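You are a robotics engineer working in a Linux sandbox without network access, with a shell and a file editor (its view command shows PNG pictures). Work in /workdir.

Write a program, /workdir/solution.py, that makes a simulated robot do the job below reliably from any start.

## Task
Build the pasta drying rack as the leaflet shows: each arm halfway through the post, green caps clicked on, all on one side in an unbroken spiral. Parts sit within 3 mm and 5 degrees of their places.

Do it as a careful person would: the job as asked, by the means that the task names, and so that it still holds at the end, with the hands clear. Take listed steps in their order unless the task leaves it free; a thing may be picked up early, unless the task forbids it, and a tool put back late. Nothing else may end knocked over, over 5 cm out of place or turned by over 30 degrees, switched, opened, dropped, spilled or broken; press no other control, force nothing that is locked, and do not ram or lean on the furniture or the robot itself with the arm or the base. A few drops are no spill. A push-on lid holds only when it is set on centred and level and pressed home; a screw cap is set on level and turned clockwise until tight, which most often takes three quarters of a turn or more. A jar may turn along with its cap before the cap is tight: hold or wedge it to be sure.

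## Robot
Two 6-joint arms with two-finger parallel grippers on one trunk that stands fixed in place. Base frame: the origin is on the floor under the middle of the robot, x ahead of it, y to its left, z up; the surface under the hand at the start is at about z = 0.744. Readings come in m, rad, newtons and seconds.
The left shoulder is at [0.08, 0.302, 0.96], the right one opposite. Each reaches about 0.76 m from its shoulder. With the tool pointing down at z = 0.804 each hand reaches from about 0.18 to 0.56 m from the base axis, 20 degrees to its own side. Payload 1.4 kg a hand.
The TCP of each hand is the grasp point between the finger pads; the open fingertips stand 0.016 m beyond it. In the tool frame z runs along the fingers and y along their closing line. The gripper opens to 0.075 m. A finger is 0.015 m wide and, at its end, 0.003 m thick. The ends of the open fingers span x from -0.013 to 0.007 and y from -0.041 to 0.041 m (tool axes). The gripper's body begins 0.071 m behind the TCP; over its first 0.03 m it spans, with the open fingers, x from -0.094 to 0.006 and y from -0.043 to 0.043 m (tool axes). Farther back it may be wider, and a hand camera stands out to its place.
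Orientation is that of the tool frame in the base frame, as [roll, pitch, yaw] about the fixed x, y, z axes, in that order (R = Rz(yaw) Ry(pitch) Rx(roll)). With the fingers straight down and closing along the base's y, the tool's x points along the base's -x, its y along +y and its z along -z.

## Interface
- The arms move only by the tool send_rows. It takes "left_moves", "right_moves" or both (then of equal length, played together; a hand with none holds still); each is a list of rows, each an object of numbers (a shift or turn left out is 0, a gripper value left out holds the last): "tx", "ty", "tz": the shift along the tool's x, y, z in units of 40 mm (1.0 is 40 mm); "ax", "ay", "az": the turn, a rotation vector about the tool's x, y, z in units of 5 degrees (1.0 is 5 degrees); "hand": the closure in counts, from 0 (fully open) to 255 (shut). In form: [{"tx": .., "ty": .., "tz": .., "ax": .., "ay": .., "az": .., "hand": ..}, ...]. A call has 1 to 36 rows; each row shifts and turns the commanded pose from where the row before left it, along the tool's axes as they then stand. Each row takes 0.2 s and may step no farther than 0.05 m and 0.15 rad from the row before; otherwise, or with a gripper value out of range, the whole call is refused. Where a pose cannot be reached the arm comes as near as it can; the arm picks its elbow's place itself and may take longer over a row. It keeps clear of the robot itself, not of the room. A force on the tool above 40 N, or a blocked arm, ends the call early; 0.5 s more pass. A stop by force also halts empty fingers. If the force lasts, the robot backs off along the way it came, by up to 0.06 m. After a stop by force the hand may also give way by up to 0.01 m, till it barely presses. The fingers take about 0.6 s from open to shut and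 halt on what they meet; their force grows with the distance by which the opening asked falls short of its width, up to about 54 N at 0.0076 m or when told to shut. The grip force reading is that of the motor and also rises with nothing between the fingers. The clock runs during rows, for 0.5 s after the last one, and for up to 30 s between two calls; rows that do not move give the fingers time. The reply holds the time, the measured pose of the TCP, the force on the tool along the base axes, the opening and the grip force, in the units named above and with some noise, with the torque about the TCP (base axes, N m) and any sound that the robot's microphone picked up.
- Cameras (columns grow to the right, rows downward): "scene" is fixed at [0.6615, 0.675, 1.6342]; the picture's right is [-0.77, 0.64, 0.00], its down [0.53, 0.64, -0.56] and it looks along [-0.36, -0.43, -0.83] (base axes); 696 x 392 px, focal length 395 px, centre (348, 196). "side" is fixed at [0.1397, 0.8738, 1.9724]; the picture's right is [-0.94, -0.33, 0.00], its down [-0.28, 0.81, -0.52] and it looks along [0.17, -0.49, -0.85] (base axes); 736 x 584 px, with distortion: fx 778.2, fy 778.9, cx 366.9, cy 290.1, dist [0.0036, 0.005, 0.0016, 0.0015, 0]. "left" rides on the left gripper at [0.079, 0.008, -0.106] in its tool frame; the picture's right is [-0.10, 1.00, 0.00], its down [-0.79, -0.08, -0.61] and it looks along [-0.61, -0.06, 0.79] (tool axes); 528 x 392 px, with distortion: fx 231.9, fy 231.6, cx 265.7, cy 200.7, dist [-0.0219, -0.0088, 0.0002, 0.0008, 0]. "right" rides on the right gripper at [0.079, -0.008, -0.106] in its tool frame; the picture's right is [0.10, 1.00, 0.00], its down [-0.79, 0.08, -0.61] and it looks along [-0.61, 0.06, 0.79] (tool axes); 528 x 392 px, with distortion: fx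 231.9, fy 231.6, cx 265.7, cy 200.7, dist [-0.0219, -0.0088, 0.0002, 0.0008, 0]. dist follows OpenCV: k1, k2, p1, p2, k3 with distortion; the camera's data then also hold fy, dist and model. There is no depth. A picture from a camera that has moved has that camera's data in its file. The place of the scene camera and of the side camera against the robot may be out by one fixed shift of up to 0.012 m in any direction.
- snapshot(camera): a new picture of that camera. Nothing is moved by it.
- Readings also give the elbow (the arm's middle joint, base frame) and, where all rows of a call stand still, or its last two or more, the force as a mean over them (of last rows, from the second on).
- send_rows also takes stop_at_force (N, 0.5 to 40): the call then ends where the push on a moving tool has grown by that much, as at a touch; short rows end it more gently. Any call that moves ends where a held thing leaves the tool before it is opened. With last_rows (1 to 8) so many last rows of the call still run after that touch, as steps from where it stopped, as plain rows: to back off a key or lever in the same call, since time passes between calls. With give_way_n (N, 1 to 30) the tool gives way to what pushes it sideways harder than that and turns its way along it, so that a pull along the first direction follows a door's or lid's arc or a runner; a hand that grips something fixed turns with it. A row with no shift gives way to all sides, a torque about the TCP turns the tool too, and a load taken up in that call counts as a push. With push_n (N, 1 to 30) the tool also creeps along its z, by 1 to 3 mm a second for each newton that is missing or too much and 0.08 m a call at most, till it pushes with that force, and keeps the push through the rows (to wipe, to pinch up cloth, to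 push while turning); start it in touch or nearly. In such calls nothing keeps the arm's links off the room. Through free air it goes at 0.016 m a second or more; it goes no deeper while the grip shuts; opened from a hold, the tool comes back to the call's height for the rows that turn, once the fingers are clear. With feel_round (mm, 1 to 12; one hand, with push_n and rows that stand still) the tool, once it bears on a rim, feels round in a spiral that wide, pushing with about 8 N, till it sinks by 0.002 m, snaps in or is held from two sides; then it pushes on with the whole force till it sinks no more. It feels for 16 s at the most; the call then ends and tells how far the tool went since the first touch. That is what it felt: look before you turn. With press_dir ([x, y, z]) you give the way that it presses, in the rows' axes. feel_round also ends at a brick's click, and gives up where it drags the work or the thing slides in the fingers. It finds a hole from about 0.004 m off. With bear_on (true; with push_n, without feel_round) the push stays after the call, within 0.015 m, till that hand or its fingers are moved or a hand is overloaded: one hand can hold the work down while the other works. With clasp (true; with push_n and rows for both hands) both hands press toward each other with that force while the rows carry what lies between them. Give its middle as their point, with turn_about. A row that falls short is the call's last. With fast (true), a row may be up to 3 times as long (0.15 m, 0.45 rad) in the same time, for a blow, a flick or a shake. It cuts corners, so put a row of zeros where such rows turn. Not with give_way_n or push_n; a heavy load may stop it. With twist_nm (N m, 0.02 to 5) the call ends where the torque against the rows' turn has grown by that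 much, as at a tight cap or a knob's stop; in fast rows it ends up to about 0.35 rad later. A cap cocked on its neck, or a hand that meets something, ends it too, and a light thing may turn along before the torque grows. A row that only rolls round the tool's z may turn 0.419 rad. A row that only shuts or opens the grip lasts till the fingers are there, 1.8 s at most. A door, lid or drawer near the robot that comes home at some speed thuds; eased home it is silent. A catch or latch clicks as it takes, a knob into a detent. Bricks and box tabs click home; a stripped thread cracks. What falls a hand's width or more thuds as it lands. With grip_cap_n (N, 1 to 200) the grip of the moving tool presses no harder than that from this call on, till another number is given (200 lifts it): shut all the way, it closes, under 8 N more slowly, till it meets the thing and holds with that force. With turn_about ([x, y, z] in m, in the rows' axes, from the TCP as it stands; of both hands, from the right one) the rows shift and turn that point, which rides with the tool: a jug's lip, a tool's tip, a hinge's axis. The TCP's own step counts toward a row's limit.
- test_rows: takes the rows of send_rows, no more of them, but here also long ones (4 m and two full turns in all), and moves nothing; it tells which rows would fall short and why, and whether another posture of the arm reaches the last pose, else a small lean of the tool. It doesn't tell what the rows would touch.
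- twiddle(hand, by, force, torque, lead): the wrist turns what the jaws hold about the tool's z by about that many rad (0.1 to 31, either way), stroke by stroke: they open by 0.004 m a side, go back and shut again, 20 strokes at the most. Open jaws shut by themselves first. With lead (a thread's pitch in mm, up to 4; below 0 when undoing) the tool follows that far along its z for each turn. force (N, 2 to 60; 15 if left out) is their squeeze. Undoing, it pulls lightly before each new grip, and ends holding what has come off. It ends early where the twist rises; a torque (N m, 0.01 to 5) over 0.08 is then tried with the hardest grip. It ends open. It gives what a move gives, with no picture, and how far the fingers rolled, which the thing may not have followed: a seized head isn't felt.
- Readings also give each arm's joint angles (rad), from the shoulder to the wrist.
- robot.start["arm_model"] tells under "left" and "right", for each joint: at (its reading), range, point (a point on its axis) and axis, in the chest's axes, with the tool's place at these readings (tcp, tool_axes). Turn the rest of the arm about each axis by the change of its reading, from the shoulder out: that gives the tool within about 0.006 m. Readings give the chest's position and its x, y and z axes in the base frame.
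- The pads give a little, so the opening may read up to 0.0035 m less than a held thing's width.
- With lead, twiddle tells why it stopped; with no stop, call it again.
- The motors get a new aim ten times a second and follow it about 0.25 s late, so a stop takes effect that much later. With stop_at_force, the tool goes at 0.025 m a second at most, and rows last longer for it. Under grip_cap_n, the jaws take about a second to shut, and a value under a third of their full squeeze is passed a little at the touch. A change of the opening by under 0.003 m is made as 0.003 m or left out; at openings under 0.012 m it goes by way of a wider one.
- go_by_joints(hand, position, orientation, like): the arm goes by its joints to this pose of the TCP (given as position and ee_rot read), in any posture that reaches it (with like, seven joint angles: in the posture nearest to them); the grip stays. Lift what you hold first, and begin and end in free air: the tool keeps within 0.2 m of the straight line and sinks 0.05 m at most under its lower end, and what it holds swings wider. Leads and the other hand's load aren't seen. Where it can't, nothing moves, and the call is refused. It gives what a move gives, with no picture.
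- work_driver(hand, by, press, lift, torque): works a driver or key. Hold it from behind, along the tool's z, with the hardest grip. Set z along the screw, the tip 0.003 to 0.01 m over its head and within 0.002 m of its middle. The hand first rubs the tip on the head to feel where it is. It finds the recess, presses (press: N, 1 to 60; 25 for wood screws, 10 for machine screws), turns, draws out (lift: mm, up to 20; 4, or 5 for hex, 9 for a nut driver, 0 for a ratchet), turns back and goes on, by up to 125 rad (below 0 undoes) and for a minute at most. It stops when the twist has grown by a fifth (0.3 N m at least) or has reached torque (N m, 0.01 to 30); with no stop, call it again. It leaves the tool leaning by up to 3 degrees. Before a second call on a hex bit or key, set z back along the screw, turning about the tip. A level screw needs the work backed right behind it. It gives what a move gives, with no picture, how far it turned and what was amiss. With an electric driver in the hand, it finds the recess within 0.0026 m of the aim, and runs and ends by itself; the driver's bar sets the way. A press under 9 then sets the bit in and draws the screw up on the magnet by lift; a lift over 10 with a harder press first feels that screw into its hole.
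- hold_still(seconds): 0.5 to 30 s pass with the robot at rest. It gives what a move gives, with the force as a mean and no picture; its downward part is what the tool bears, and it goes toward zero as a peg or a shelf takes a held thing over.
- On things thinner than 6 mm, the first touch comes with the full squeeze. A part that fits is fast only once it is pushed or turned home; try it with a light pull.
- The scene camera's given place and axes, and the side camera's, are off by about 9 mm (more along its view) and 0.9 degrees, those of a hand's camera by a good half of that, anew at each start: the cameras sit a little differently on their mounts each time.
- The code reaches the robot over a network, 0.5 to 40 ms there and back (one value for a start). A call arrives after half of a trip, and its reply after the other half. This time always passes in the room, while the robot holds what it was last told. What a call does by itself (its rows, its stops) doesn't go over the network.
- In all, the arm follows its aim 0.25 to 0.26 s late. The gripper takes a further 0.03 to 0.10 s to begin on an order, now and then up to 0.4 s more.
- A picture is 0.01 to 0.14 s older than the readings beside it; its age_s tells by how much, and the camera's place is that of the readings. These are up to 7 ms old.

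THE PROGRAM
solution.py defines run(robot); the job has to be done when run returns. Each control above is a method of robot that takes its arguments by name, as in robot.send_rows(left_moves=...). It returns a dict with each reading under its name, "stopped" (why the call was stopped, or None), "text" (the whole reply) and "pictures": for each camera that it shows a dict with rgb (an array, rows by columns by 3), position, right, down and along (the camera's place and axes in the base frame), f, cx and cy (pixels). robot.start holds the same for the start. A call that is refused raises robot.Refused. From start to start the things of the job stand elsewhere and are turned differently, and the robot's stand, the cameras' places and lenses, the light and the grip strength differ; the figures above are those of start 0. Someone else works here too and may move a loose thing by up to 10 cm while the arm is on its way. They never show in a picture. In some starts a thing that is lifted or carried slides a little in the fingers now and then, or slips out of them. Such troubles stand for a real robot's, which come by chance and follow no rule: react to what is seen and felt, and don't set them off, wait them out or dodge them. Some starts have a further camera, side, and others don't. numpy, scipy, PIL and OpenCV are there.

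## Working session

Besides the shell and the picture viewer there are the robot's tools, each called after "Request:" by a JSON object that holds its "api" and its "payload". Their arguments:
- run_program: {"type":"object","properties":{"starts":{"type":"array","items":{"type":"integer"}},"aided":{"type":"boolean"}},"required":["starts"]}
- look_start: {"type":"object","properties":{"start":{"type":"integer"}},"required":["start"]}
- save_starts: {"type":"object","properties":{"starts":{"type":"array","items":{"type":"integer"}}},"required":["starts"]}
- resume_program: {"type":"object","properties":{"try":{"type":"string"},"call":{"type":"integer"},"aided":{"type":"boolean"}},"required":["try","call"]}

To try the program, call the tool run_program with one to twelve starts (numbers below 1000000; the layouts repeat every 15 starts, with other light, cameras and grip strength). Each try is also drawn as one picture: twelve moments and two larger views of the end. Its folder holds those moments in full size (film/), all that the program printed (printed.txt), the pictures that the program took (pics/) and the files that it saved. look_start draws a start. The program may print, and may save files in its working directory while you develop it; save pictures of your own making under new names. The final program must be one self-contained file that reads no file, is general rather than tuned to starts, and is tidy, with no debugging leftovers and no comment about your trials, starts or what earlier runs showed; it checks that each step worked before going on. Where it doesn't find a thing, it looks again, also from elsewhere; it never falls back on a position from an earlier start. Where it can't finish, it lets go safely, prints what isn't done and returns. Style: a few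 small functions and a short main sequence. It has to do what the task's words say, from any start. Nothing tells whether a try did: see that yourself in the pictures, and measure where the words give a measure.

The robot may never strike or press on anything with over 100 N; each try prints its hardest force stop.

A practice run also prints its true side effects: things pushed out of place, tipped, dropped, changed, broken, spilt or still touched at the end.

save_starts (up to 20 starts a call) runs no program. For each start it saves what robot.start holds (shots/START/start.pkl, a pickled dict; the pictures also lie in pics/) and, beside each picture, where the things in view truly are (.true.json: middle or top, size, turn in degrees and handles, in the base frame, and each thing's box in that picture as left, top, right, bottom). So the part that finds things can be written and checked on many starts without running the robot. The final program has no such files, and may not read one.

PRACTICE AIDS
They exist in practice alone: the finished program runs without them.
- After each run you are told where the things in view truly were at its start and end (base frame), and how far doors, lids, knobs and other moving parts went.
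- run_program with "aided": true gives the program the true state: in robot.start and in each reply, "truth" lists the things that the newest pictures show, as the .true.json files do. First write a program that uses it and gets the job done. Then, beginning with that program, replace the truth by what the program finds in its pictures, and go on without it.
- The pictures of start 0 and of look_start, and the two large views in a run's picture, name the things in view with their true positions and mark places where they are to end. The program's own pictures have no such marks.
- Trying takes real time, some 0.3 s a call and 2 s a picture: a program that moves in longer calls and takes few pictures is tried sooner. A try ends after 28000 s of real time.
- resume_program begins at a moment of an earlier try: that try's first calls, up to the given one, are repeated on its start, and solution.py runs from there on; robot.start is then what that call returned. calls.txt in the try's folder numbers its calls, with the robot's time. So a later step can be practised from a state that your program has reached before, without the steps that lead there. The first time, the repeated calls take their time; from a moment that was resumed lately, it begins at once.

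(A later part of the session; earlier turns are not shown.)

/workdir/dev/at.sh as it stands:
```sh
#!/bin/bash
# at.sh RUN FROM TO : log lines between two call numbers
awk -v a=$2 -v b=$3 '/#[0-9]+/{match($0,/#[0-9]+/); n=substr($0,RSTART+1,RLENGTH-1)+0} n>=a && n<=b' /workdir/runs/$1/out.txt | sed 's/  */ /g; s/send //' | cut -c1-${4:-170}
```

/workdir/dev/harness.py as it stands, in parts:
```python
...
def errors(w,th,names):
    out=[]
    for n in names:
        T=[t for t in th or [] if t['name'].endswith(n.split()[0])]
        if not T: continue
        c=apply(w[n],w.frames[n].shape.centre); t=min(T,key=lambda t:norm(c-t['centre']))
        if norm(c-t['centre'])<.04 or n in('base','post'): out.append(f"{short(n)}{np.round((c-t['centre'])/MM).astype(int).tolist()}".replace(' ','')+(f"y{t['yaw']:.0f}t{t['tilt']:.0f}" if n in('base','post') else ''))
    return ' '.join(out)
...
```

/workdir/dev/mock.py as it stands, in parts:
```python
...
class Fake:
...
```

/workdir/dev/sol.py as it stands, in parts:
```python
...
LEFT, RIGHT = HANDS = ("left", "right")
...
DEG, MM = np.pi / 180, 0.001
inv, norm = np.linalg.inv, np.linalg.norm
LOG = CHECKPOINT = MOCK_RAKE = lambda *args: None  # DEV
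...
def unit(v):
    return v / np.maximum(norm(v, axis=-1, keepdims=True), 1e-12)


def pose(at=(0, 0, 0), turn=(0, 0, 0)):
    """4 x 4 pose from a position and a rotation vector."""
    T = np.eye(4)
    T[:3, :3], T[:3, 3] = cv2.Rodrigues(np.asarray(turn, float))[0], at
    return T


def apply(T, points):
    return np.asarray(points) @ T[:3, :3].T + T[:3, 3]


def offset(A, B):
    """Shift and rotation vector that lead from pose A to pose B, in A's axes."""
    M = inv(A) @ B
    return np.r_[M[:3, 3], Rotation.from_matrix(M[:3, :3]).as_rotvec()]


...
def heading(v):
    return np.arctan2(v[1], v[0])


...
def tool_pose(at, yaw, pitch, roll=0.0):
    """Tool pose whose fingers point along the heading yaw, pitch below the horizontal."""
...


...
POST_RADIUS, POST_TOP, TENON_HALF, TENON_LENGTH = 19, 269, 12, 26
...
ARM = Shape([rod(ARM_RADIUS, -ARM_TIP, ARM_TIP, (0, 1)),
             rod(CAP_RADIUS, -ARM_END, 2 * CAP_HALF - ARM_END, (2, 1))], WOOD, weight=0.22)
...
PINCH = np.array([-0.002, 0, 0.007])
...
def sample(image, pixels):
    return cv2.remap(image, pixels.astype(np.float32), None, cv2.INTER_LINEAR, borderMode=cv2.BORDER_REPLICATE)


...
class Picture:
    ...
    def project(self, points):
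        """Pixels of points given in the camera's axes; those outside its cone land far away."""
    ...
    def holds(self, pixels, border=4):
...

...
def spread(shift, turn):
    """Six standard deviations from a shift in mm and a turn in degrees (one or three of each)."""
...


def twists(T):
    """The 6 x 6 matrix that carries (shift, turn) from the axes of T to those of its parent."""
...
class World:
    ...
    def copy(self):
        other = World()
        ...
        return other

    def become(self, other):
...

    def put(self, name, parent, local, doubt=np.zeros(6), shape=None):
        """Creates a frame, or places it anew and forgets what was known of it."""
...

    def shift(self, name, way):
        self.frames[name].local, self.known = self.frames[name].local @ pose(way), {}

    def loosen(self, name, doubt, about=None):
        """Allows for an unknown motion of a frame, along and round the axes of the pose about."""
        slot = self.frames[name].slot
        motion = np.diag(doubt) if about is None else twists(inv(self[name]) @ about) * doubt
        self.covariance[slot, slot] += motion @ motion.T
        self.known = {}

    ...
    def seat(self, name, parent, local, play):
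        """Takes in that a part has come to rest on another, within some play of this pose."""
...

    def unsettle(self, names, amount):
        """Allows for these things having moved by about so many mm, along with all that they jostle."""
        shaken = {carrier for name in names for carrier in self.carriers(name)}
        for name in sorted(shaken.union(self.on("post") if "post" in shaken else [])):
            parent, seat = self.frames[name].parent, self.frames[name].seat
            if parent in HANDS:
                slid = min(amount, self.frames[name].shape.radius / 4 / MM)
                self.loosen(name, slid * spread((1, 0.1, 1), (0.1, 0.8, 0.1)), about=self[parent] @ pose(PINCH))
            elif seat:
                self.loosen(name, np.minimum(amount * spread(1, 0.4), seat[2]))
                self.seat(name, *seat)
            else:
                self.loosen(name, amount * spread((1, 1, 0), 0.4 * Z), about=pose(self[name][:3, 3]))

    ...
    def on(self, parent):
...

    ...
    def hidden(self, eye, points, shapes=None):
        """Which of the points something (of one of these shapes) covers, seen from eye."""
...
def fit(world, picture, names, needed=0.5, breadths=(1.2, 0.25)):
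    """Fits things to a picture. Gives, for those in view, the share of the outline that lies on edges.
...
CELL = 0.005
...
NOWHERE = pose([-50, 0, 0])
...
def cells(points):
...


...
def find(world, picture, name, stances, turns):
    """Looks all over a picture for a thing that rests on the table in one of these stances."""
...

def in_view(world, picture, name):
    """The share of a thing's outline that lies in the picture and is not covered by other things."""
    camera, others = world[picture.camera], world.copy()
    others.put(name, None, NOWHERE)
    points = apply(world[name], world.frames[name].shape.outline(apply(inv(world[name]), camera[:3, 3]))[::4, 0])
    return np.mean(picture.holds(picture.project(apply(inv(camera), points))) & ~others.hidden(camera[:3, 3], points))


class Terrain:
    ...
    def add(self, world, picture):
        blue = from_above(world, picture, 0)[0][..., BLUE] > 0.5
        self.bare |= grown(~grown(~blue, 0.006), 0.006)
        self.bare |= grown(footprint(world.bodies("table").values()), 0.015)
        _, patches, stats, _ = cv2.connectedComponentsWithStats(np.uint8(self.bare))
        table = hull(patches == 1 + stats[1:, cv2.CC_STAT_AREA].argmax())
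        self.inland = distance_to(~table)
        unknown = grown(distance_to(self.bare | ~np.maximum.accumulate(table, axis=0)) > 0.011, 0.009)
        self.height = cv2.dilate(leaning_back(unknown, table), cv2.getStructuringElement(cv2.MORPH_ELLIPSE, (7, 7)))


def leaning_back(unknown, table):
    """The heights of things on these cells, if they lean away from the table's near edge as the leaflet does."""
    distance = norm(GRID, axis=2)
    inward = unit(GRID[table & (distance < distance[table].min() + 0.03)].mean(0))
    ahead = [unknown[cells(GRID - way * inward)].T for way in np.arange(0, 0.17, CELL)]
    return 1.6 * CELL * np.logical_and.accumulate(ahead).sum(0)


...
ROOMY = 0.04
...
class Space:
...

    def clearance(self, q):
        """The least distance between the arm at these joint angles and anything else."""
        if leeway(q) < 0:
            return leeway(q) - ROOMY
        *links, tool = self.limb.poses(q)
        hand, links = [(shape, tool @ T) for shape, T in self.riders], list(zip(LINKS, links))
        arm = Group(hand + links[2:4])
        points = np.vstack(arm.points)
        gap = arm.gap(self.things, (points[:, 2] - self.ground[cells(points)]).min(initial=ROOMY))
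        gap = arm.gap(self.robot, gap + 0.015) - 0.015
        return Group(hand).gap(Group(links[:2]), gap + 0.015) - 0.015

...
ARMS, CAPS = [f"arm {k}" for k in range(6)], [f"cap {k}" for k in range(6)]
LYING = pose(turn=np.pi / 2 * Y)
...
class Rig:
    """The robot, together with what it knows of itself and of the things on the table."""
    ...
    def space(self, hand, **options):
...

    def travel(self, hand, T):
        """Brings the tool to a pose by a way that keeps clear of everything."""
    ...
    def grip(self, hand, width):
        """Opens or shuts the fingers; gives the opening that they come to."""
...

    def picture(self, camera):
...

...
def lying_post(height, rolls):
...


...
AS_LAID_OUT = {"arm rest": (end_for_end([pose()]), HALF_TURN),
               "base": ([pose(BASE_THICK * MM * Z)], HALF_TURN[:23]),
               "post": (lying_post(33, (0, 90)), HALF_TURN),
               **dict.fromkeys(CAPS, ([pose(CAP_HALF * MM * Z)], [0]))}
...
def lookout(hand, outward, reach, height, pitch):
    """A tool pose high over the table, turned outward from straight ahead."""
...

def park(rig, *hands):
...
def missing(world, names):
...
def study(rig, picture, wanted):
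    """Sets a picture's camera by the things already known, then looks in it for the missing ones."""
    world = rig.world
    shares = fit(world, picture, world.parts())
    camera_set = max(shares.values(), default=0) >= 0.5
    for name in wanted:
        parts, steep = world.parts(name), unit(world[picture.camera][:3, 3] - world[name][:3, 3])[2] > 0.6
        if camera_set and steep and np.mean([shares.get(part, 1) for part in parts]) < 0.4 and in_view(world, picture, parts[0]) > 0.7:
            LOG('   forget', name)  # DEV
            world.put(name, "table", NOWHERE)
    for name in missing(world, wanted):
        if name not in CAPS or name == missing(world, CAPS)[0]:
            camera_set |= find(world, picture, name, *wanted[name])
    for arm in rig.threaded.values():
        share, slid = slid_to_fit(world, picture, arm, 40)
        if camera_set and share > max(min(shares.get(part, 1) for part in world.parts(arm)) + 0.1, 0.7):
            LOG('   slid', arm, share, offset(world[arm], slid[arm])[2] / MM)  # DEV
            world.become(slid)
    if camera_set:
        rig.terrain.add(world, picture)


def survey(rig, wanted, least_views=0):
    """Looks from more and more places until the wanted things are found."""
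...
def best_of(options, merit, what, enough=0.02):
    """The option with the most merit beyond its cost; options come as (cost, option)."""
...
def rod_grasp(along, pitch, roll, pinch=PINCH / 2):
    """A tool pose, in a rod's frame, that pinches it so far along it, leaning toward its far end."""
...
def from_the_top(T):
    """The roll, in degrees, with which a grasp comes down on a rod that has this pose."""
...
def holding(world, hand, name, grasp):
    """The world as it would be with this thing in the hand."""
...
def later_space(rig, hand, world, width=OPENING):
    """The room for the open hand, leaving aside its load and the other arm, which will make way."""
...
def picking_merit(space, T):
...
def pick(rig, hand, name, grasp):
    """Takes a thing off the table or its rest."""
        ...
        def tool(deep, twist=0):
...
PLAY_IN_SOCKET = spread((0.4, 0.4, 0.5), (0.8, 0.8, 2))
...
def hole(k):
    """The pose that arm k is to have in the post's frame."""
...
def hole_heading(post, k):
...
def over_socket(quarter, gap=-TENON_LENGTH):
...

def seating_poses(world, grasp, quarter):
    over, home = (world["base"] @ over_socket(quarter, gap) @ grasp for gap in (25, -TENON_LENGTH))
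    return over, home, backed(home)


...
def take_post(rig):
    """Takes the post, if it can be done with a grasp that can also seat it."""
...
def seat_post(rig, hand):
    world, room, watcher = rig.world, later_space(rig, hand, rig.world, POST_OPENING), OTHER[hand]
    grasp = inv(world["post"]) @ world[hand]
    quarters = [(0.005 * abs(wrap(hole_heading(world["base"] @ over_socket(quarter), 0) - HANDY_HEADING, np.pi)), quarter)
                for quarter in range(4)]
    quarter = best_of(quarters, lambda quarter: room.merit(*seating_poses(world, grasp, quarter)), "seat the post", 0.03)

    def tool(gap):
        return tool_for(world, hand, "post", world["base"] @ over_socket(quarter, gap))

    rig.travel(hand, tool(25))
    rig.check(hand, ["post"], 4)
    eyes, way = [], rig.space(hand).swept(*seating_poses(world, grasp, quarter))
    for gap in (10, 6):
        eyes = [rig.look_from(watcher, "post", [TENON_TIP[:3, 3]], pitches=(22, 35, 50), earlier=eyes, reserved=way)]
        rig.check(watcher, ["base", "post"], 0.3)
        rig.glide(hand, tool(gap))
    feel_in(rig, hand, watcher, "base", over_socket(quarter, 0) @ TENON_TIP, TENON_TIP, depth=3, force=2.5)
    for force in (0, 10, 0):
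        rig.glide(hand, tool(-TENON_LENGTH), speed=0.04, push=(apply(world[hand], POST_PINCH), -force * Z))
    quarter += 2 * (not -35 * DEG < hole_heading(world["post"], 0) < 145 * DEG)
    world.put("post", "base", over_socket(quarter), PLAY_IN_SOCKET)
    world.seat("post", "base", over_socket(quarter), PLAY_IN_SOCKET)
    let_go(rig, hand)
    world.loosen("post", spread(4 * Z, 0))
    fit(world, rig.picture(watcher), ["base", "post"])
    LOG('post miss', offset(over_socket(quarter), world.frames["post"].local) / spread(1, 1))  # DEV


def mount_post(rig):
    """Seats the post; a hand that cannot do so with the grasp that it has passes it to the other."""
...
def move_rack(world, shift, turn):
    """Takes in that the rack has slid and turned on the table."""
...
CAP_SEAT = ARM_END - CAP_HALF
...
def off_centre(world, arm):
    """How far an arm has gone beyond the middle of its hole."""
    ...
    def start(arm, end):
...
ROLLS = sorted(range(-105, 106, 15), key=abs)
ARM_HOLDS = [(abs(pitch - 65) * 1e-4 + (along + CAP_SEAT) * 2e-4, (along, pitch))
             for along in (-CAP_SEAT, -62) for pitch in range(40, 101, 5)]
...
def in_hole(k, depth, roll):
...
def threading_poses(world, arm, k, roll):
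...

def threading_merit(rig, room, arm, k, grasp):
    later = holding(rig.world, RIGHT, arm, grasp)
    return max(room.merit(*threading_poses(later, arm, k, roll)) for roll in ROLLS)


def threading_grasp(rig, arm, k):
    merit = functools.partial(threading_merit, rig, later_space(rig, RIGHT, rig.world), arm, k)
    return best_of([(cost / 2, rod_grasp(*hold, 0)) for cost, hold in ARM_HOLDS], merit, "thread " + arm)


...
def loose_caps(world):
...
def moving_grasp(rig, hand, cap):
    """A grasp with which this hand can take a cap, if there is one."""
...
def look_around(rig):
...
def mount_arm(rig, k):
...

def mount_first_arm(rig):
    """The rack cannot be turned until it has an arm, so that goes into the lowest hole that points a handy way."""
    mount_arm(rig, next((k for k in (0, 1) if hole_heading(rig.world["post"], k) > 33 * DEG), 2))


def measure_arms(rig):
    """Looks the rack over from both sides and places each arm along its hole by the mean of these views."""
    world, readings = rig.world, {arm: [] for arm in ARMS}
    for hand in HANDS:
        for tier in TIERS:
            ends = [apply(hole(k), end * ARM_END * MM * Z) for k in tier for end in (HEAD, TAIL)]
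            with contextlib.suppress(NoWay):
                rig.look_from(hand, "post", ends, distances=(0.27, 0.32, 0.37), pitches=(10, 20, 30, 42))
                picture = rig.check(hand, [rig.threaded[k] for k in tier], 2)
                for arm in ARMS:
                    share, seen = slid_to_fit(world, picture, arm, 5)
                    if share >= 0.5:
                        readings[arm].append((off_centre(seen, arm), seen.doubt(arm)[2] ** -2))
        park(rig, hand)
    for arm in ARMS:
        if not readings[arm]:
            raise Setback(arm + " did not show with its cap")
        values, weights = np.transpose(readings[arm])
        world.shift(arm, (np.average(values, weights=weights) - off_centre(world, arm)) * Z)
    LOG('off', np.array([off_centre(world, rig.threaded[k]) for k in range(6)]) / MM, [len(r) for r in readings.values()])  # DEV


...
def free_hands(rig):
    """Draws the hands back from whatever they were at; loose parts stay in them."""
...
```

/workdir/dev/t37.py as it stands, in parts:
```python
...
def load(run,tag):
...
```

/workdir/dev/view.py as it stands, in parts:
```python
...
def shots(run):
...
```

View /workdir/tmp/a.png

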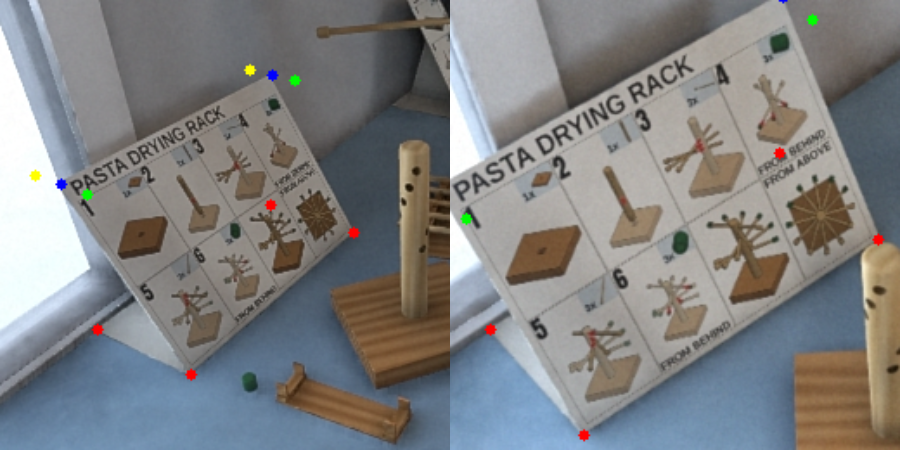

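```bash
cd /workdir; dev/at.sh 023_start6004 100 335 150 | grep "dab\|SETB\|post miss\|slide\|ARM\|STEP" | head -32; dev/at.sh 023_start6004 189 194;  grep -h "dab" runs/023_start{2010,3001}/out.txt | wc -l
```

```text
post miss [ 0.2 0. 0. -0.9 -0.5 -0.4]
STEP 3 slide_rack [] call 104 t 143 real 219
slide [-37.6 -5.6 0. ]
slide [-2.7 -1.3 0. ]
STEP 4 mount_first_arm [] call 119 t 160 real 241
ARM 1 49
 dab [ 0.2 -1. -2.9] [0.7 0.4 2.9] [ 2.6 -0.5 8. ] [ 3. -0.2 -0.5 1.6 -1.3 -1.3]
 dab [ 0.7 -0.3 -3.6] [-0.1 -0.7 3.2] [ 2.6 -1. 5.9] [-0.1 -0.6 -0.1 1. -1. -1.4]
 dab [-0.2 1.1 -3.1] [-1.4 1.3 2.5] [4.3 0. 4.3] [-0.2 0.5 -0.4 0.6 -0.6 -1.1]
 dab [ 0.5 0.2 -3.6] [1. 1.6 2.7] [6.1 4.1 4.2] [ 0.3 4.2 0.1 0. -0.8 -1.1]
 dab [-0.1 -0.6 -3.8] [-2.7 0.2 2.1] [4.9 0.5 3.5] [-1.2 0.4 2.4 -0.1 -0.7 -0.8]
 dab [ 0.9 0. -3.7] [-0.5 0.2 2.5] [ 2.3 -2.3 7.1] [ 1.8 -2.4 2.1 1.1 -1.1 -0.8]
 dab [-0.4 1.7 -2.8] [-1. 0.9 2.5] [2.1 2.1 7.6] [ 2. 2.2 7. 0.9 -0.8 -1.2]
SETBACK Setback('arm 0 is stuck in the mouth of its hole') ['mount_first_arm', 'mount_arm', 'thread_arm']
ARM 1 49
 dab [ 0.3 -0.4 -2.5] [0.1 0.2 3.2] [ 4.6 -0.8 6.2] [ 0.6 -1.1 -1.3 1.3 -2.1 -1.5]
 dab [-0.4 0.9 -3.9] [ 1.3 -1. 3. ] [8.3 1.5 3.7] [ 0.4 -0.6 -2.1 1. -1.7 -0.9]
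 dab [ 0.1 0.2 -2.7] [ 1.8 1.3 -0.3] [11.1 0.8 0.2] [ 1.1 -2.8 -0.9 1. -0.5 -0.2]
 dab [-0.1 0.2 -3.1] [0.6 1.4 0.3] [10. 3.4 0.5] [ 1.1 1.9 -1.9 0.7 -0.8 -0.7]
 dab [-1.3 -0.8 -3.2] [ 0.9 -0.4 0.7] [8.4 0.7 1. ] [ 0.4 -0.8 -2.6 0.9 -0.5 -0.5]
 dab [ 1. -1.5 -2.2] [ 4.2 0.2 -0.9] [11.9 1.8 -0.7] [ 3.8 0.1 -3.2 0.7 0.1 0. ]
 dab [ 0.5 1.2 -3.8] [ 3.4 3.1 -2.8] [10.6 5.8 -2.5] [-0.1 2.5 -2.5 0.4 -0.5 -0.5]
 dab [-0.5 -0.8 -2.6] [ 0.1 0.1 -1.6] [ 8.8 0.6 -1.6] [ 0.3 -1.3 -3.1 0.5 -0.1 -0. ]
 dab [ 1.3 1.3 -3.3] [ 4. 2.8 -2.4] [12.3 4.3 -2.1] [ 2.4 1.3 -3.5 0.4 0.2 0.6]
 dab [-1.7 0.8 -4.1] [ 0.1 2.3 -3.2] [ 7.8 5. -2.5] [-2.4 2.3 -5.1 0.1 -0.1 0.1]
 dab [ 2.1 -0.6 -5. ] [ 2.7 -0.8 -4.5] [11.8 1.7 -4.1] [ 2.2 -1.8 -4.7 0.5 0.8 0.4]
 dab [ 2. 2.8 -5.3] [ 5.9 4.9 -4.9] [12.2 7.6 -4.2] [ 1.2 3.2 -4.1 0.2 0.6 0.8]
SETBACK Setback('arm 0 and post did not go together') ['mount_first_arm', 'mount_arm', 'thread_arm', 'feel_in']
 #189 t231 r n2 [ 279.9 -128.2 923.6] F [0.5, 1.6, -0.8] w 0.0187
 settle right [-0. 0.4 0.2]
 #190 t231 r n1 [ 283.4 -124.3 923.2] F [-0.2, -2.3, -0.7] w 0.0187
 #191 t233 r n7 [ 287.5 -121.1 923.7] F [-4.1, -4.1, -1.0] w 0.0187
 see#192 left p:89 a0:91 | p[2,5,0]y-87t3 a0[9,8,1]
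 dab [-0.4 1.7 -2.8] [-1. 0.9 2.5] [2.1 2.1 7.6] [ 2. 2.2 7. 0.9 -0.8 -1.2]
 #193 t235 r n5 [ 291.2 -121.8 937.2] F [-2.8, 0.1, 1.3] w 0.0187
 see#194 left p:89 a0:91 | p[2,6,0]y-87t3 a0[8,10,0]
SETBACK Setback('arm 0 is stuck in the mouth of its hole') ['mount_first_arm', 'mount_arm', 'thread_arm']
30
```

```bash
cd /workdir; dev/at.sh 023_start6004 108 146 150 | grep "see\|dab\|best"; cd dev; python3 view.py "023_start6004" "[133,136,139,143]" 2 1 fit 2>&1 | tail -4
```

```text
 see#109 left b:97 p:87 | b[3,3,1]y93t0 p[4,1,1]y-87t0
 see#116 left b:94 p:72 a3:46 | b[1,2,1]y93t0 p[6,0,-1]y-87t2
 see#119 left b:82 p:90 | b[2,3,1]y93t0 p[5,0,1]y-87t0
 best take an arm (16, 2)
 see#123 right b:50 | b[2,3,0]y93t0
 see#125 right b:80 | b[3,4,1]y93t0
 best thread arm 0 (28, 2)
 see#131 right b:97 a0:87 | b[3,4,1]y93t0 a0[4,2,-1]
 see#133 left p:88 a0:94 | p[3,2,1]y-87t0 a0[3,2,1]
 see#136 left p:90 a0:97 | p[3,2,1]y-87t0 a0[3,2,1]
 see#139 left p:91 a0:96 | p[3,2,1]y-87t0 a0[4,2,1]
 see#144 left p:90 a0:95 | p[2,3,0]y-87t3 a0[3,3,1]
 dab [ 0.2 -1. -2.9] [0.7 0.4 2.9] [ 2.6 -0.5 8. ] [ 3. -0.2 -0.5 1.6 -1.3 -1.3]
 see#146 left p:90 a0:90 | p[2,3,1]y-87t1 a0[4,2,1]
  File "/workdir/dev/view.py", line 19, in <module>
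    rig,p=rig_at(st,S[n]); w=rig.world
                    ~^^^
KeyError: 143
```

```bash
cd /workdir/dev; cat zoom.py | head -20; python3 view.py "023_start6004" "[133,139,144,194]" 2 1 fit 2>&1 | tail -4
```

```text
"""zoom.py RUNS "[n..];[n..]" cols name "point(mm)" halfwidth_px [pre|raw|fit]"""
from view import *
ims=[]; R=int(sys.argv[6]); mode=sys.argv[7] if len(sys.argv)>7 else 'raw'; K=max(2,round(200/R)); cal.SC=K
for run,idx in zip(sys.argv[1].split(','),sys.argv[2].split(';')):
    st,S=shots(run)
    for n in eval(idx):
        rig,p=rig_at(st,S[n]); w=rig.world; name=sys.argv[4]
        if name in HANDS: name=w.parts(name)[0]
        if mode=='pre': dots(p,Outline(w,p,w.parts()).pixels,(0,255,255))
        if mode=='fit': fit(w,p,w.parts(),0.)
        c=p.project(apply(inv(w[p.camera])@w[name],[np.array(eval(sys.argv[5]))*MM]))[0]
        im=cv2.getRectSubPix(canvas(p),(2*R*K,2*R*K),tuple((c+.5)*K)); im=np.uint8(np.clip(im*(230/np.percentile(im,97)),0,255))
        if w[p.camera][2,1]>0: im=im[::-1,::-1].copy()
        cv2.putText(im,f'{run[-8:]} #{n} {S[n]["cam"]}',(3,14),0,.5,(0,255,255),1); ims.append(im)
sheet(ims,int(sys.argv[3]))
   left  p:88 a0:95 a1:61 a2:100 a3:99 a4:99 a5:100
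   left  p:91 a0:95 a1:74 a2:99 a3:100 a4:98 a5:92
   left  p:22 a0:97 a1:72 a2:98 a3:100 a4:99 a5:92
   left  p:89 a0:37 a1:73 a2:98 a3:100 a4:99 a5:100
```

View /workdir/tmp/a.png

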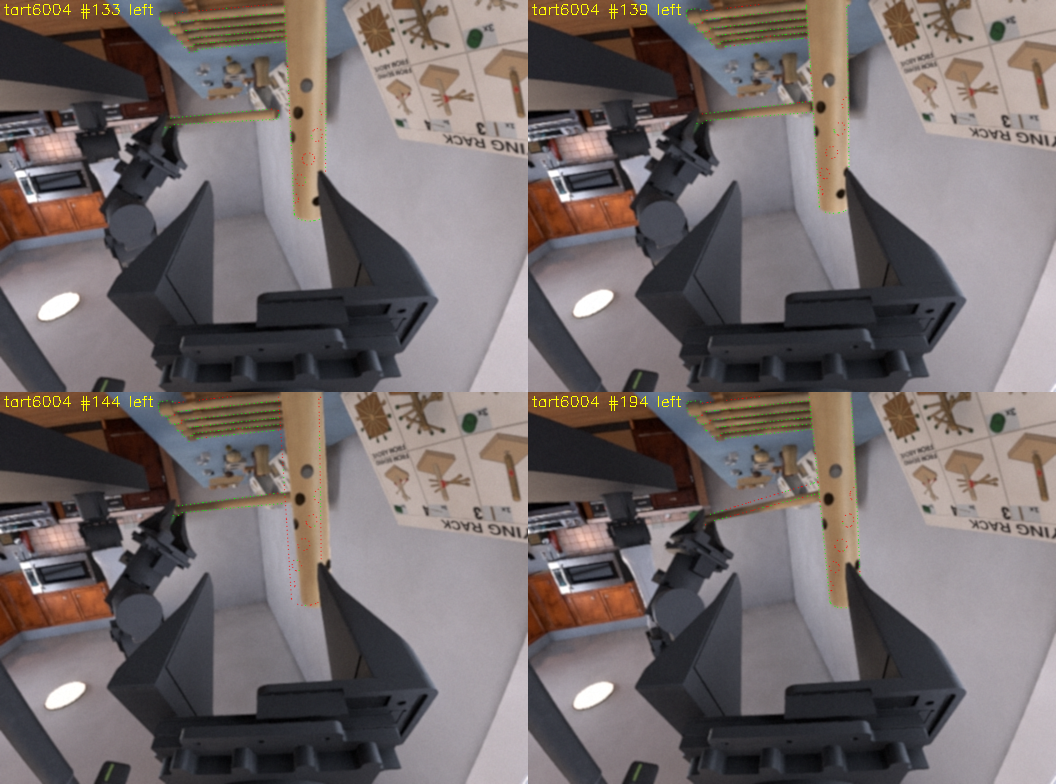

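```bash
cd /workdir; dev/at.sh 023_start10014 120 131 260 | grep -v find; dev/at.sh 023_start10014 132 160 120 | grep "slide\|see.*left" | tail -5; echo; dev/at.sh 023_start8016 308 314 200; echo; dev/at.sh 023_start1003 244 249 200
```

```text
 see#120 left b:87 p:92 | b[-3,-1,-1]y99t0 p[-2,-1,1]y-82t0
 #121 t164 l n5 [572.8 -8.6 869.1] F [-2.5, 1.6, 0.1] w 0.068
 settle left [-0.2 0.2 0.1]
 #122 t165 l n2 [572.4 -8.8 868.8] F [-2.3, 0.7, 0.6] w 0.0368
slide [-53.9 12.5 0. ]
 #123 t167 l n7 [493.8 2.5 835.8] F [0.4, -0.3, -0.5] w 0.0 !! ['stopped in row 7 (left hand): the held thing left the tool; the commanded pose is now the measured one'] STOP stopped in row 7 (left hand): the held thing left the tool; the commanded pose is now
SETBACK Setback('an arm was stopped on its way') ['slide_rack', 'glide', 'follow', 'drive', 'send']
 #124 t168 go_b l n0 [493.9 2.5 835.9] F [-0.3, -0.9, 0.1] w 0.0
 #125 t169 l n1 [494.3 2.9 836.1] F [1.2, -0.6, -1.3] w 0.0
 #126 t170 l n2 [493.7 3.1 835.2] F [0.3, 0.6, 0.0] w 0.0436
 #127 t172 l n6 [456.7 28.3 854.9] F [1.9, -1.5, -2.2] w 0.0436
 #128 t172 r n1 [ 281. -376.2 1063.2] F [1.5, 0.8, 1.3] w 0.075
 #129 t176 l n15 [ 285.8 381.3 1063.2] F [0.1, -0.5, -2.2] w 0.0436
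 see#130 scene b:16 p:27 | b[30,-8,-1]y97t0 p[31,-8,1]y-83t0
 forget base
 see#131 side b:100 p:98 | b[-3,-1,-2]y97t0 p[-2,-2,0]y-83t0
slide [-20.8 5.9 0. ]
 see#143 left b:90 p:95 | b[-4,-1,-1]y97t0 p[1,-3,-1]y-83t3
slide [-4.4 0.5 0. ]
 see#146 left b:91 p:98 | b[-2,-1,-1]y97t0 p[-3,0,1]y-83t0
 see#160 left p:97 a0:98 | p[-3,0,1]y-83t0 a0[-2,-3,0]

 #308 t426 r n2 [455.4 -71.3 914. ] F [-1.1, -0.2, 2.0] w 0.0187
 see#309 left b:98 p:93 c0:100 c2:74 a0:76 a1:93 a2:85 | b[-4,5,0]y127t0 p[-4,4,2]y-144t0 c2[-6,5,1] a1[-3,4,1]
 see#310 right b:99 p:76 a0:93 a1:93 a2:76 | b[-4,5,0]y127t0 p[-4,4,2]y-144t0 a1[-3,4,0]
 #311 t428 l n3 [484.6 222.8 928. ] F [3.4, 2.5, -0.5] w 0.0189
SETBACK Setback('the left arm did not get where it was sent') ['mount_cap', 'press_cap', 'glide', 'follow']
 #312 t428 go_b l n0 [485.1 223.3 927.3] F [4.1, 3.9, -1.7] w 0.0189
 #313 t429 l n3 [492. 237.9 930.1] F [-4.1, -3.9, 1.3] w 0.0189
 #314 t430 r n2 [455.5 -71.5 913.7] F [0.3, -0.4, 0.0] w 0.0437

 #244 t410 l n17 [682.9 117.8 785.5] F [-6.9, 2.4, 1.7] w 0.0435
 see#245 left | 
 #246 t411 l n5 [701.1 111.4 779.3] F [-7.1, 1.8, 4.6] w 0.0435
 see#247 left | 
 #248 t413 l n6 [711.2 108.9 771.9] F [-9.4, 3.5, 10.3] w 0.0435
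SETBACK Setback('the left arm did not get where it was sent') ['mount_first_arm', 'mount_arm', 'fetch_far_caps', 'gather_caps', 'pick', 'take_hold', 'glide', 'follow']
 #249 t414 go_b l n0 [711.1 109.6 773.5] F [0.0, -0.3, -0.6] w 0.0435
```

```bash
cd /workdir/dev; cat slips.py; timeout 550 python3 slips.py "023_start20006" 2>&1 | tail -8 | cut -c1-400;  timeout 250 python3 slips.py "023_start10014" 2>&1 | tail -8 | cut -c1-400
```

```text
"""slips.py RUNGLOB: jumps in the estimated pose of a held part"""
from cal import *
import glob
def loads(f):
    f=open(f,'rb')
    while True:
        try: yield pickle.load(f)
        except Exception: return
for d in sorted(glob.glob('/workdir/runs/'+sys.argv[1])):
    last={}; out=[]
    for e in loads(d+'/shots.pkl'):
        now={(n,v[0]):(v[2],e['n']) for n,v in e['world'][0].items() if v[0] in HANDS and n.split()[0] in('arm','cap','post') and (len(v)<4 or v[3] is None)}
        for k in now:
            if k in last:
                A,B=last[k][0],now[k][0]; s=(apply(B@inv(A),PINCH/2)-PINCH/2)/MM; a=norm(np.cross(A[:3,2],B[:3,2]))/DEG
                if norm(s)>3.5 or a>3.5: out.append(f'#{last[k][1]} {k[0]} {np.round(s).astype(int).tolist()} {a:.0f}deg')
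        last=now
    print(d.split('/')[-1],'; '.join(out))
023_start20006 
023_start10014 
```

```bash
cd /workdir && dev/e <<'E'
sub('e','''        self.height = cv2.dilate(leaning_back(unknown, table), cv2.getStructuringElement(cv2.MORPH_ELLIPSE, (7, 7)))
''','''        height = leaning_back(unknown, table)
        self.height = np.maximum(*(cv2.dilate(height - less, cv2.getStructuringElement(cv2.MORPH_ELLIPSE, (size, size)))
                                   for less, size in ((0, 7), (0.035, 13))))
''')
sub('e','np.arange(0, 0.17, CELL)','np.arange(0, 0.145, CELL)')
sub('e','return 1.6 * CELL','return 1.9 * CELL')
sub('f','''        points = np.vstack(arm.points)
        gap = arm.gap(self.things, (points[:, 2] - self.ground[cells(points)]).min(initial=ROOMY))
''','''        gap = arm.gap(self.things, self.above_ground(np.vstack(arm.points)))
''')
sub('f','''    def clearance(self''','''    def above_ground(self, points):
        return (points[:, 2] - self.ground[cells(points)]).min(initial=ROOMY)

    def clearance(self''')
cut('k','def threading_merit','def threading_grasp','''def threading_merit(world, room, arm, k, grasp):
    later, head = holding(world, RIGHT, arm, grasp), room.above_ground(apply(world["post"] @ in_hole(k, -25, 0), ARM.points))
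    return min(head, max(room.merit(*threading_poses(later, arm, k, roll)) for roll in ROLLS))


def first_hole(world):
    """The rack cannot be turned until it has an arm, so that goes into the lowest hole that points a handy way."""
    return next((k for k in (0, 1) if hole_heading(world["post"], k) > 33 * DEG), 2)


def first_arm_merit(rig, quarter):
    """How much room the first arm would have, with the post in this quarter of its socket."""
    world = move_rack(rig.world.copy(), np.r_[rig.spot, 0] - rig.world["base"][:3, 3], 0)
    stand_post(world, quarter)
    room = later_space(rig, RIGHT, world)
    return max(threading_merit(world, room, ARMS[0], first_hole(world), rod_grasp(-CAP_SEAT, pitch, 0)) for pitch in (50, 65, 80))


''')
sub('k','functools.partial(threading_merit, rig, ','functools.partial(threading_merit, rig.world, ')
sub('k','threading_merit(rig, ','threading_merit(world, ',0)
cut('m','def mount_first_arm','def measure_arms','''def mount_first_arm(rig):
    mount_arm(rig, min(rig.threaded, default=first_hole(rig.world)))


''')
sub('j','''    quarter += 2 * (not -35 * DEG < hole_heading(world["post"], 0) < 145 * DEG)
    world.put("post", "base", over_socket(quarter), PLAY_IN_SOCKET)
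    world.seat("post", "base", over_socket(quarter), PLAY_IN_SOCKET)
''','''    stand_post(world, quarter)
''')
sub('j','''def seating_poses''','''def stand_post(world, quarter):
    """Takes in that the post stands in the base; of its two like sides, the one to the left is to have the caps."""
    quarter += 2 * (not -35 * DEG < hole_heading(world["base"] @ over_socket(quarter), 0) < 145 * DEG)
    world.put("post", "base", over_socket(quarter), PLAY_IN_SOCKET)
    world.seat("post", "base", over_socket(quarter), PLAY_IN_SOCKET)


def holes_shown(world, picture, roll):
    """How clearly the post's holes show where it would have them if it were rolled by so many degrees."""
    post, camera = world["post"] @ pose(turn=roll * DEG * Z), world[picture.camera]
    mouths = np.array([post @ hole(k) @ pose(turn=end * X) @ pose((POST_RADIUS + 0.5) * MM * Z)
                       for k in range(6) for end in (0, np.pi)])
    points, eye = mouths[:, :3, 3], camera[:3, 3]
    pixels = np.array([picture.project(apply(inv(camera), points + step * post[:3, 2])) for step in (0, -0.012, 0.012)])
    seen = picture.holds(pixels[0]) & (np.sum(unit(eye - points) * mouths[:, :3, 2], axis=1) > 0.5) & ~world.hidden(eye, points)
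    middle, *beside = sample(picture.light, pixels)
    contrast = (norm(beside - middle, axis=2) / norm(beside, axis=2)).min(0)
    return np.sum(np.minimum(contrast, 0.5)[seen] - 0.2)


def roll_post_to_its_holes(world, picture):
    """The outline hardly tells how the post is rolled; the dark mouths of its holes do."""
    seated = "post" in world.on("base")
    scores = {roll: holes_shown(world, picture, roll) - 0.15 * (roll % 90 > 0) for roll in range(0, 180, 90 if seated else 5)}
    roll = max(scores, key=scores.get)
    LOG('   holes', roll, round(scores[roll], 2), round(scores[0], 2), round(scores[90], 2))  # DEV
    if scores[roll] > max(scores[0], 0) + 0.3:
        if seated:
            stand_post(world, round(heading(world.frames["post"].local[:3, 0]) / (np.pi / 2)) + 1)
        else:
            world.relabel("post", pose(turn=roll * DEG * Z))
            world.loosen("post", spread(0, 5 * Z))


def seating_poses''')
sub('j','''    quarter = best_of(quarters, lambda quarter: room.merit(*seating_poses(world, grasp, quarter)), "seat the post", 0.03)

''','''
    def merit(quarter):
        now = room.merit(*seating_poses(world, grasp, quarter))
        return now > 0 and min(now, max(first_arm_merit(rig, quarter), 0.0035))

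''')
sub('j','''    rig.travel(hand, tool(25))
''','''    quarter = best_of(quarters, merit, "seat the post", 0.025)
    rig.travel(hand, tool(25))
''')
cut('c','    def shift(self','    def loosen(self','''    def relabel(self, name, change):
        """Moves a frame by a change in its own axes, keeping what is known of its errors."""
        frame, carry = self.frames[name], twists(inv(change))
        self.covariance[frame.slot] = carry @ self.covariance[frame.slot]
        self.covariance[:, frame.slot] = self.covariance[:, frame.slot] @ carry.T
        frame.local, self.known = frame.local @ change, {}

''')
sub('m','world.shift(arm, (np.average(values, weights=weights) - off_centre(world, arm)) * Z)','world.relabel(arm, pose((np.average(values, weights=weights) - off_centre(world, arm)) * Z))')
sub('c','''                self.loosen(name, slid * spread((1, 0.1, 1), (0.1, 0.8, 0.1)), about=self[parent] @ pose(PINCH))''',
'''                doubt = slid * spread((1, 0.1, 1), 0.1) + amount * spread(0, 0.7 * Y)
                self.loosen(name, doubt, about=self[parent] @ pose(PINCH))''')
sub('h','''    for arm in rig.threaded.values():''','''    if shares.get("post", 0) >= 0.5 and not rig.threaded and world.frames["post"].parent not in HANDS:
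        roll_post_to_its_holes(world, picture)
    for arm in rig.threaded.values():''')
sub('h','''    for name in missing(world, wanted):''','''    for name in ("arm rest", "post"):
        if name in wanted and any(shares.get(part, 0) >= 0.5 for part in world.parts(name)):
            turn_round_if_better(world, picture, name)
    for name in missing(world, wanted):''')
sub('e','''def in_view(''','''def turn_round_if_better(world, picture, name):
    """Takes a thing to lie the other way round if that fits a picture clearly better."""
    parts, trials = world.parts(name), (world.copy(), world.copy())
    middle = np.mean([apply(world[part], world.frames[part].shape.centre) for part in parts], axis=0)
    trials[1].relabel(name, inv(world[name]) @ pose(middle, np.pi * Z) @ pose(-middle) @ world[name])
    for trial in trials:
        trial.unsettle([name], 2)
    as_it_is, turned = (np.mean([*fit(trial, picture, parts).values()] or [0]) for trial in trials)
    LOG('   flip', name, round(as_it_is, 2), round(turned, 2))  # DEV
    if turned > max(as_it_is + 0.04, 0.75):
        world.become(trials[1])


def in_view(''')
E
cd dev; cat > t41.py <<'E'
"""replay the first survey of real runs offline: t41.py RUNGLOB"""
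from t26 import *
sol.TRACE=lambda *a:0
for d in sorted(glob.glob('../runs/'+sys.argv[1])):
    run=d.split('/')[-1]; st=pickle.load(open(d+'/start.pkl','rb')); f=open(d+'/shots.pkl','rb'); ck=pickle.load(open(glob.glob(d+'/ck_*step1.pkl')[0],'rb'))
    rig=Rig(Fake(st)); L=[]; sol.LOG=lambda *a:L.append(a); t=time.time()
    while True:
        e=pickle.load(f)
        if e['n']>ck['n']: break
        rig.robot.snapshot=lambda camera:dict(pictures={camera:e['pic']}); study(rig,rig.picture(e['cam']),AS_LAID_OUT)
    w=rig.world; r=offset(ck['world'][0]['post'][2],w.frames['post'].local)[3:]/DEG
    print(run[9:],'roll',r.round()[2],round(time.time()-t),'H',' '.join(f'{a[1] or ""}:{(a[3]-a[4])*10:.0f}' for a in L if 'holes' in a[0]),*[n[0]+' '+' '.join(f'{(a[2]-a[3])*100:.0f}' for a in L if 'flip' in a[0] and a[1]==n) for n in('post','arm rest')],flush=True)
E
export OPENBLAS_NUM_THREADS=1; (timeout 570 python3 t41.py "023_start[123]*" > ../tmp/o1 2>&1 &) ; timeout 570 python3 t41.py "023_start[4-9]*" > ../tmp/o2 2>&1; sleep 5; cat ../tmp/o1 ../tmp/o2
```

```text
10014 roll -0.0 11 H 5:15 :16 :5 5:15 160:3 p 14 8 36 11 23 a 11 15 17 6 35 7
1003 roll 0.0 9 H 5:15 :10 :7 :13 :17 175:16 :18 5:12 :0 p 17 17 19 15 9 12 2 15 0 a 6 24 21 22
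20006 roll 0.0 9 H :19 5:15 10:14 :19 :12 :17 :4 p 16 18 21 15 20 8 21 a 8 17 26 6 5 58
2010 roll 0.0 10 H 5:14 10:14 15:14 :0 5:14 :0 p 10 7 4 40 4 42 a 24 7 5 46
3001 roll 0.0 9 H :19 :19 170:15 :5 :18 :2 p 15 8 16 38 8 39 a 23 16 7 15 9 37 19
30014 roll 0.0 9 H :18 :19 5:14 170:12 :0 5:14 165:4 p 12 14 15 -2 38 10 31 a 15 10 11 10 0 44
4007 roll -0.0 9 H :17 5:14 :17 :5 5:14 165:4 p 19 9 7 35 9 32 a 26 18 6 15 9 37 14
5013 roll -0.0 9 H 35:0 15:0 15:2 20:2 :0 35:-1 15:-2 p 9 5 10 -6 15 3 13 a 12 15 11 36 12
6004 roll 90.0 9 H :19 10:15 170:14 :12 :2 :17 165:7 p 21 21 17 13 55 6 24 a 1 15 8 14 8 46 49
7010 roll -0.0 10 H :14 170:14 15:13 :5 :19 165:7 p 23 11 18 35 2 22 a 9 16 11 18 10 31 4
8016 roll -0.0 10 H :16 10:15 15:14 :12 10:15 :2 p 42 23 9 3 6 39 a 13 16 7 16 3 58 31
9008 roll 0.0 9 H :17 165:15 170:16 :12 :0 :18 :2 p 7 18 10 8 38 3 49 a 18 10 16 11 42 25
```

```bash
cd /workdir/dev; grep "see#" ../runs/023_start5013/out.txt | head -10 | cut -c1-60; python3 zoom.py "023_start5013,023_start6004" "[7,10];[7]" 3 post "[0,0,150]" 100 pre
```

```text
   see#5 scene  | 
   see#6 side  b:99 p:96 | b[6,11,-2]y-67t0 p[6,12,-2]y-104t
   see#7 left  lf-1:100 lf1:70 | 
   see#7 left  b:100 p:98 | b[5,3,-3]y-67t0 p[5,4,-3]y-104t9
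   see#8 right rf-1:92 rf1:96 | 
   see#8 right b:95 | b[8,4,-4]y-67t0
   see#10 left  lf-1:75 lf1:96 | 
   see#10 left  b:100 p:99 | b[7,4,-3]y-67t0 p[6,5,-3]y-104t
   see#12 right b:88 p:66 | b[6,4,-2]y-67t0 p[5,6,-2]y-104t9
   see#14 left  b:100 p:92 | b[6,4,-2]y-67t0 p[6,5,-2]y-104t
```

View /workdir/tmp/a.png

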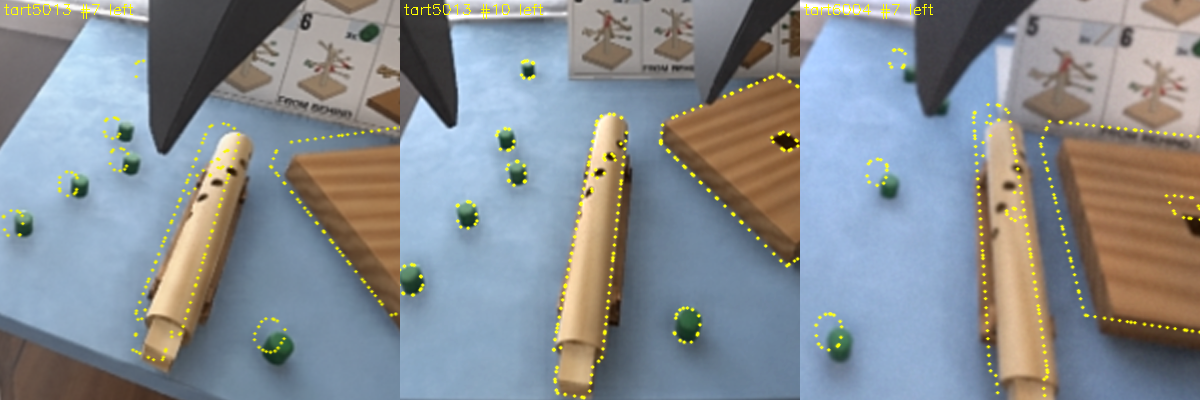

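```bash
cd /workdir/dev; sed -i "s/'roll',r.round()\[2\]/'roll',r.round()/" t41.py; cat >> t41.py <<'E'
    if len(sys.argv)>2: print([a[1:] for a in L if 'holes' in a[0] or a[1]=='post'])
E
python3 t41.py 023_start5013 v | sed 's/np.float64//g; s/np.float32//g'
```

```text
5013 roll [-127.  127.   -0.] 10 H 35:0 15:0 15:2 20:2 :0 35:-1 15:-2 p 9 5 10 -6 15 3 13 a 12 15 11 36 12
[('post', array([0.535, 0.28 ]), (0.72)), ('post', array([0.535, 0.28 ]), (0.71)), ('post', array([0.535, 0.28 ]), (0.65)), ('post', array([0.535, 0.28 ]), (0.73)), ('post', array([0.575, 0.265]), (0.8)), ('post', array([0.575, 0.265]), (0.79)), ('post', array([0.575, 0.265]), (0.79)), ('post', array([0.575, 0.265]), (0.8)), ('post', (0.82), (0.73)), (35, (-0.41), (-0.67), (-0.71)), ('post', (0.85), (0.8)), (15, (-0.19), (-0.55), (-0.56)), ('post', (0.86), (0.76)), (15, (-0.24), (-0.53), (-0.76)), ('post', (0.5), (0.56)), (20, (0.15), (0.0), (-0.17)), ('post', (0.73), (0.58)), (0, (0.0), (0.0), (0.0)), ('post', (0.71), (0.68)), (35, (-0.37), (-0.69), (-0.64)), ('post', (0.84), (0.71)), (15, (0.15), (-0.2), (0.0))]
```

```bash
cd /workdir && dev/e <<'E'
cut('e','def turn_round_if_better','def in_view(','''def shown(world, picture, parts, shares):
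    """How well some parts fit a picture, going by their shares and by how much of them is in view."""
    return np.mean([shares.get(part, 0) * min(1, 1.25 * in_view(world, picture, part)) for part in parts])


''')
sub('e','''        shares = fit(trial, picture, parts)
        share = np.mean([shares.get(part, 0) * min(1, 1.25 * in_view(trial, picture, part)) for part in parts])
''','''        share = shown(trial, picture, parts, fit(trial, picture, parts))
''')
sub('e','def find(world, picture, name, stances, turns):','def find(world, picture, name, stances, turns, needed=0.7):')
sub('e','None, 0.7, footprint','None, needed, footprint')
cut('h','''    for name in ("arm rest", "post"):''','''    for name in missing(world, wanted):''','''        elif name not in CAPS and 0.4 < (share := shown(world, picture, parts, shares)) < 0.94:
            second = world.copy()
            if find(second, picture, name, *wanted[name], max(share + 0.05, 0.8)) and norm(offset(world[parts[0]], second[parts[0]])[:3]) > 0.01:
                LOG('   flip', name, share, 1)  # DEV
                world.become(second)
''')
sub('h','lying_post(33, (0, 90))','lying_post(33, (90,))')
E
cd dev; export OPENBLAS_NUM_THREADS=1; (timeout 570 python3 t41.py "02[23]_start[12]*" > ../tmp/o1 2>&1 &) ; timeout 570 python3 t41.py "02[23]_start[3-9]*" > ../tmp/o2 2>&1; sleep 5; cat ../tmp/o1 ../tmp/o2 | sed 's/H.* p/p/' | tr '\n' ';'
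cat > cfg.py <<'E'
import numpy as np
def experiment(G,rig,spy,S):
    globals().update({k:v for k,v in G.items() if k[:2]!='__'})
    w=rig.world; rng=np.random.default_rng(S); look_around(rig); G['CHECKPOINT'](rig,'step1'); send0=Rig.send; arm=[None]
    def send(self,rows):
        if arm[0] in rows and len(rows[arm[0]])>3:
            r=rows[arm[0]]; i=int(rng.uniform(.05,1)*len(r))
            for k in range(i,len(r)): r[k]=dict(r[k],hand=255*(1-(self.limbs[arm[0]].width+.006)/.075))
            print('DROP at',i,len(r)); arm[0]=None
        send0(self,rows)
    Rig.send=send
    def drop(hand,name,T):
        arm[0]=hand
        try: rig.travel(hand,T)
        except Setback as e: print(e)
        arm[0]=None; w.put(name,'table',NOWHERE); rig.grip(hand,.075); park(rig,hand)
        for c in sorted(rig.casts): study(rig,rig.picture(c),{})
    def attempt(f):
        try: f()
        except Setback as e: print('SETBACK',e); free_hands(rig); park(rig,*HANDS)
    def post():
        take_post(rig); h=w.frames['post'].parent; g=inv(w['post'])@w[h]; sp=rig.space(h)
        P=[seating_poses(w,g,q)[0] for q in range(4)]; drop(h,'post',max(P,key=sp.merit) if max(map(sp.merit,P))>0 else lookout(h,-20,.3,1,40))
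    def cap():
        for c in rng.permutation(loose_caps(w)):
            g=moving_grasp(rig,LEFT,str(c))
            if g is not None:
                pick(rig,LEFT,str(c),g); drop(LEFT,str(c),tool_pose(np.r_[w['base'][:2,3]+[-.02,.2],.93],-70*DEG,10*DEG,60*DEG)); return
    def dowel():
        sp=later_space(rig,RIGHT,w); a,g=best_of([(.01*norm(w[a][:2,3]-rig.spot)+c,(a,rod_grasp(*h,from_the_top(w[a])))) for a in w.on('arm rest') for c,h in ARM_HOLDS],lambda o:picking_merit(sp,w[o[0]]@o[1]),'x',.008)
        pick(rig,RIGHT,a,g); sp=rig.space(RIGHT); P=[pose(w['base'][:3,3]+.15*Z,d*DEG*Z)@LYING@pose(-.18*Z)@rod_grasp(-129,65,0) for d in(50,70,90)]; drop(RIGHT,a,max(P,key=lambda T:min(sp.merit(T),.01)+rng.uniform(0,.001)))
    for f in ([cap,cap,dowel,dowel,post] if S%2 else [lambda:mount_post(rig),cap,cap,cap,dowel,dowel]): attempt(f)
    G['CHECKPOINT'](rig,'dropped'); survey(rig,{},least_views=8); print('END')
E
```

```text
16 roll [   0. -180.   -0.] 12 p -23 a ;18 roll [-0.  0.  0.] 13 p -18 a ;21 roll [-0.  0.  0.] 12 p  a ;27 roll [-0.  0.  0.] 15 p  a ;28 roll [-0.  0.  0.] 14 p -25 -26 a ;10014 roll [ 0. -0. -0.] 13 p  a ;1003 roll [-0.  0.  0.] 13 p -25 -23 a ;20006 roll [-0.  0.  0.] 11 p  a -22;2010 roll [-0.  0.  0.] 15 p  a -30 -17;34 roll [-0.  0.  0.] 14 p  a ;55 roll [ 0. -0. -0.] 14 p  a -27;58 roll [-0.  0.  0.] 13 p  a ;80 roll [ 0. -0. -0.] 14 p -32 a -27;81 roll [-0.  0.  0.] 16 p  a -24;3001 roll [-0.  0.  0.] 11 p  a ;30014 roll [-0.  0.  0.] 12 p  a ;4007 roll [ 0. -0. -0.] 10 p  a ;5013 roll [ 0. -0. -0.] 12 p  a ;6004 roll [ 0. -0. 90.] 11 p  a ;7010 roll [ 0. -0. -0.] 12 p  a ;8016 roll [ 0. -0. -0.] 12 p  a ;9008 roll [   0. -180.   -0.] 11 p -20 a ;
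```

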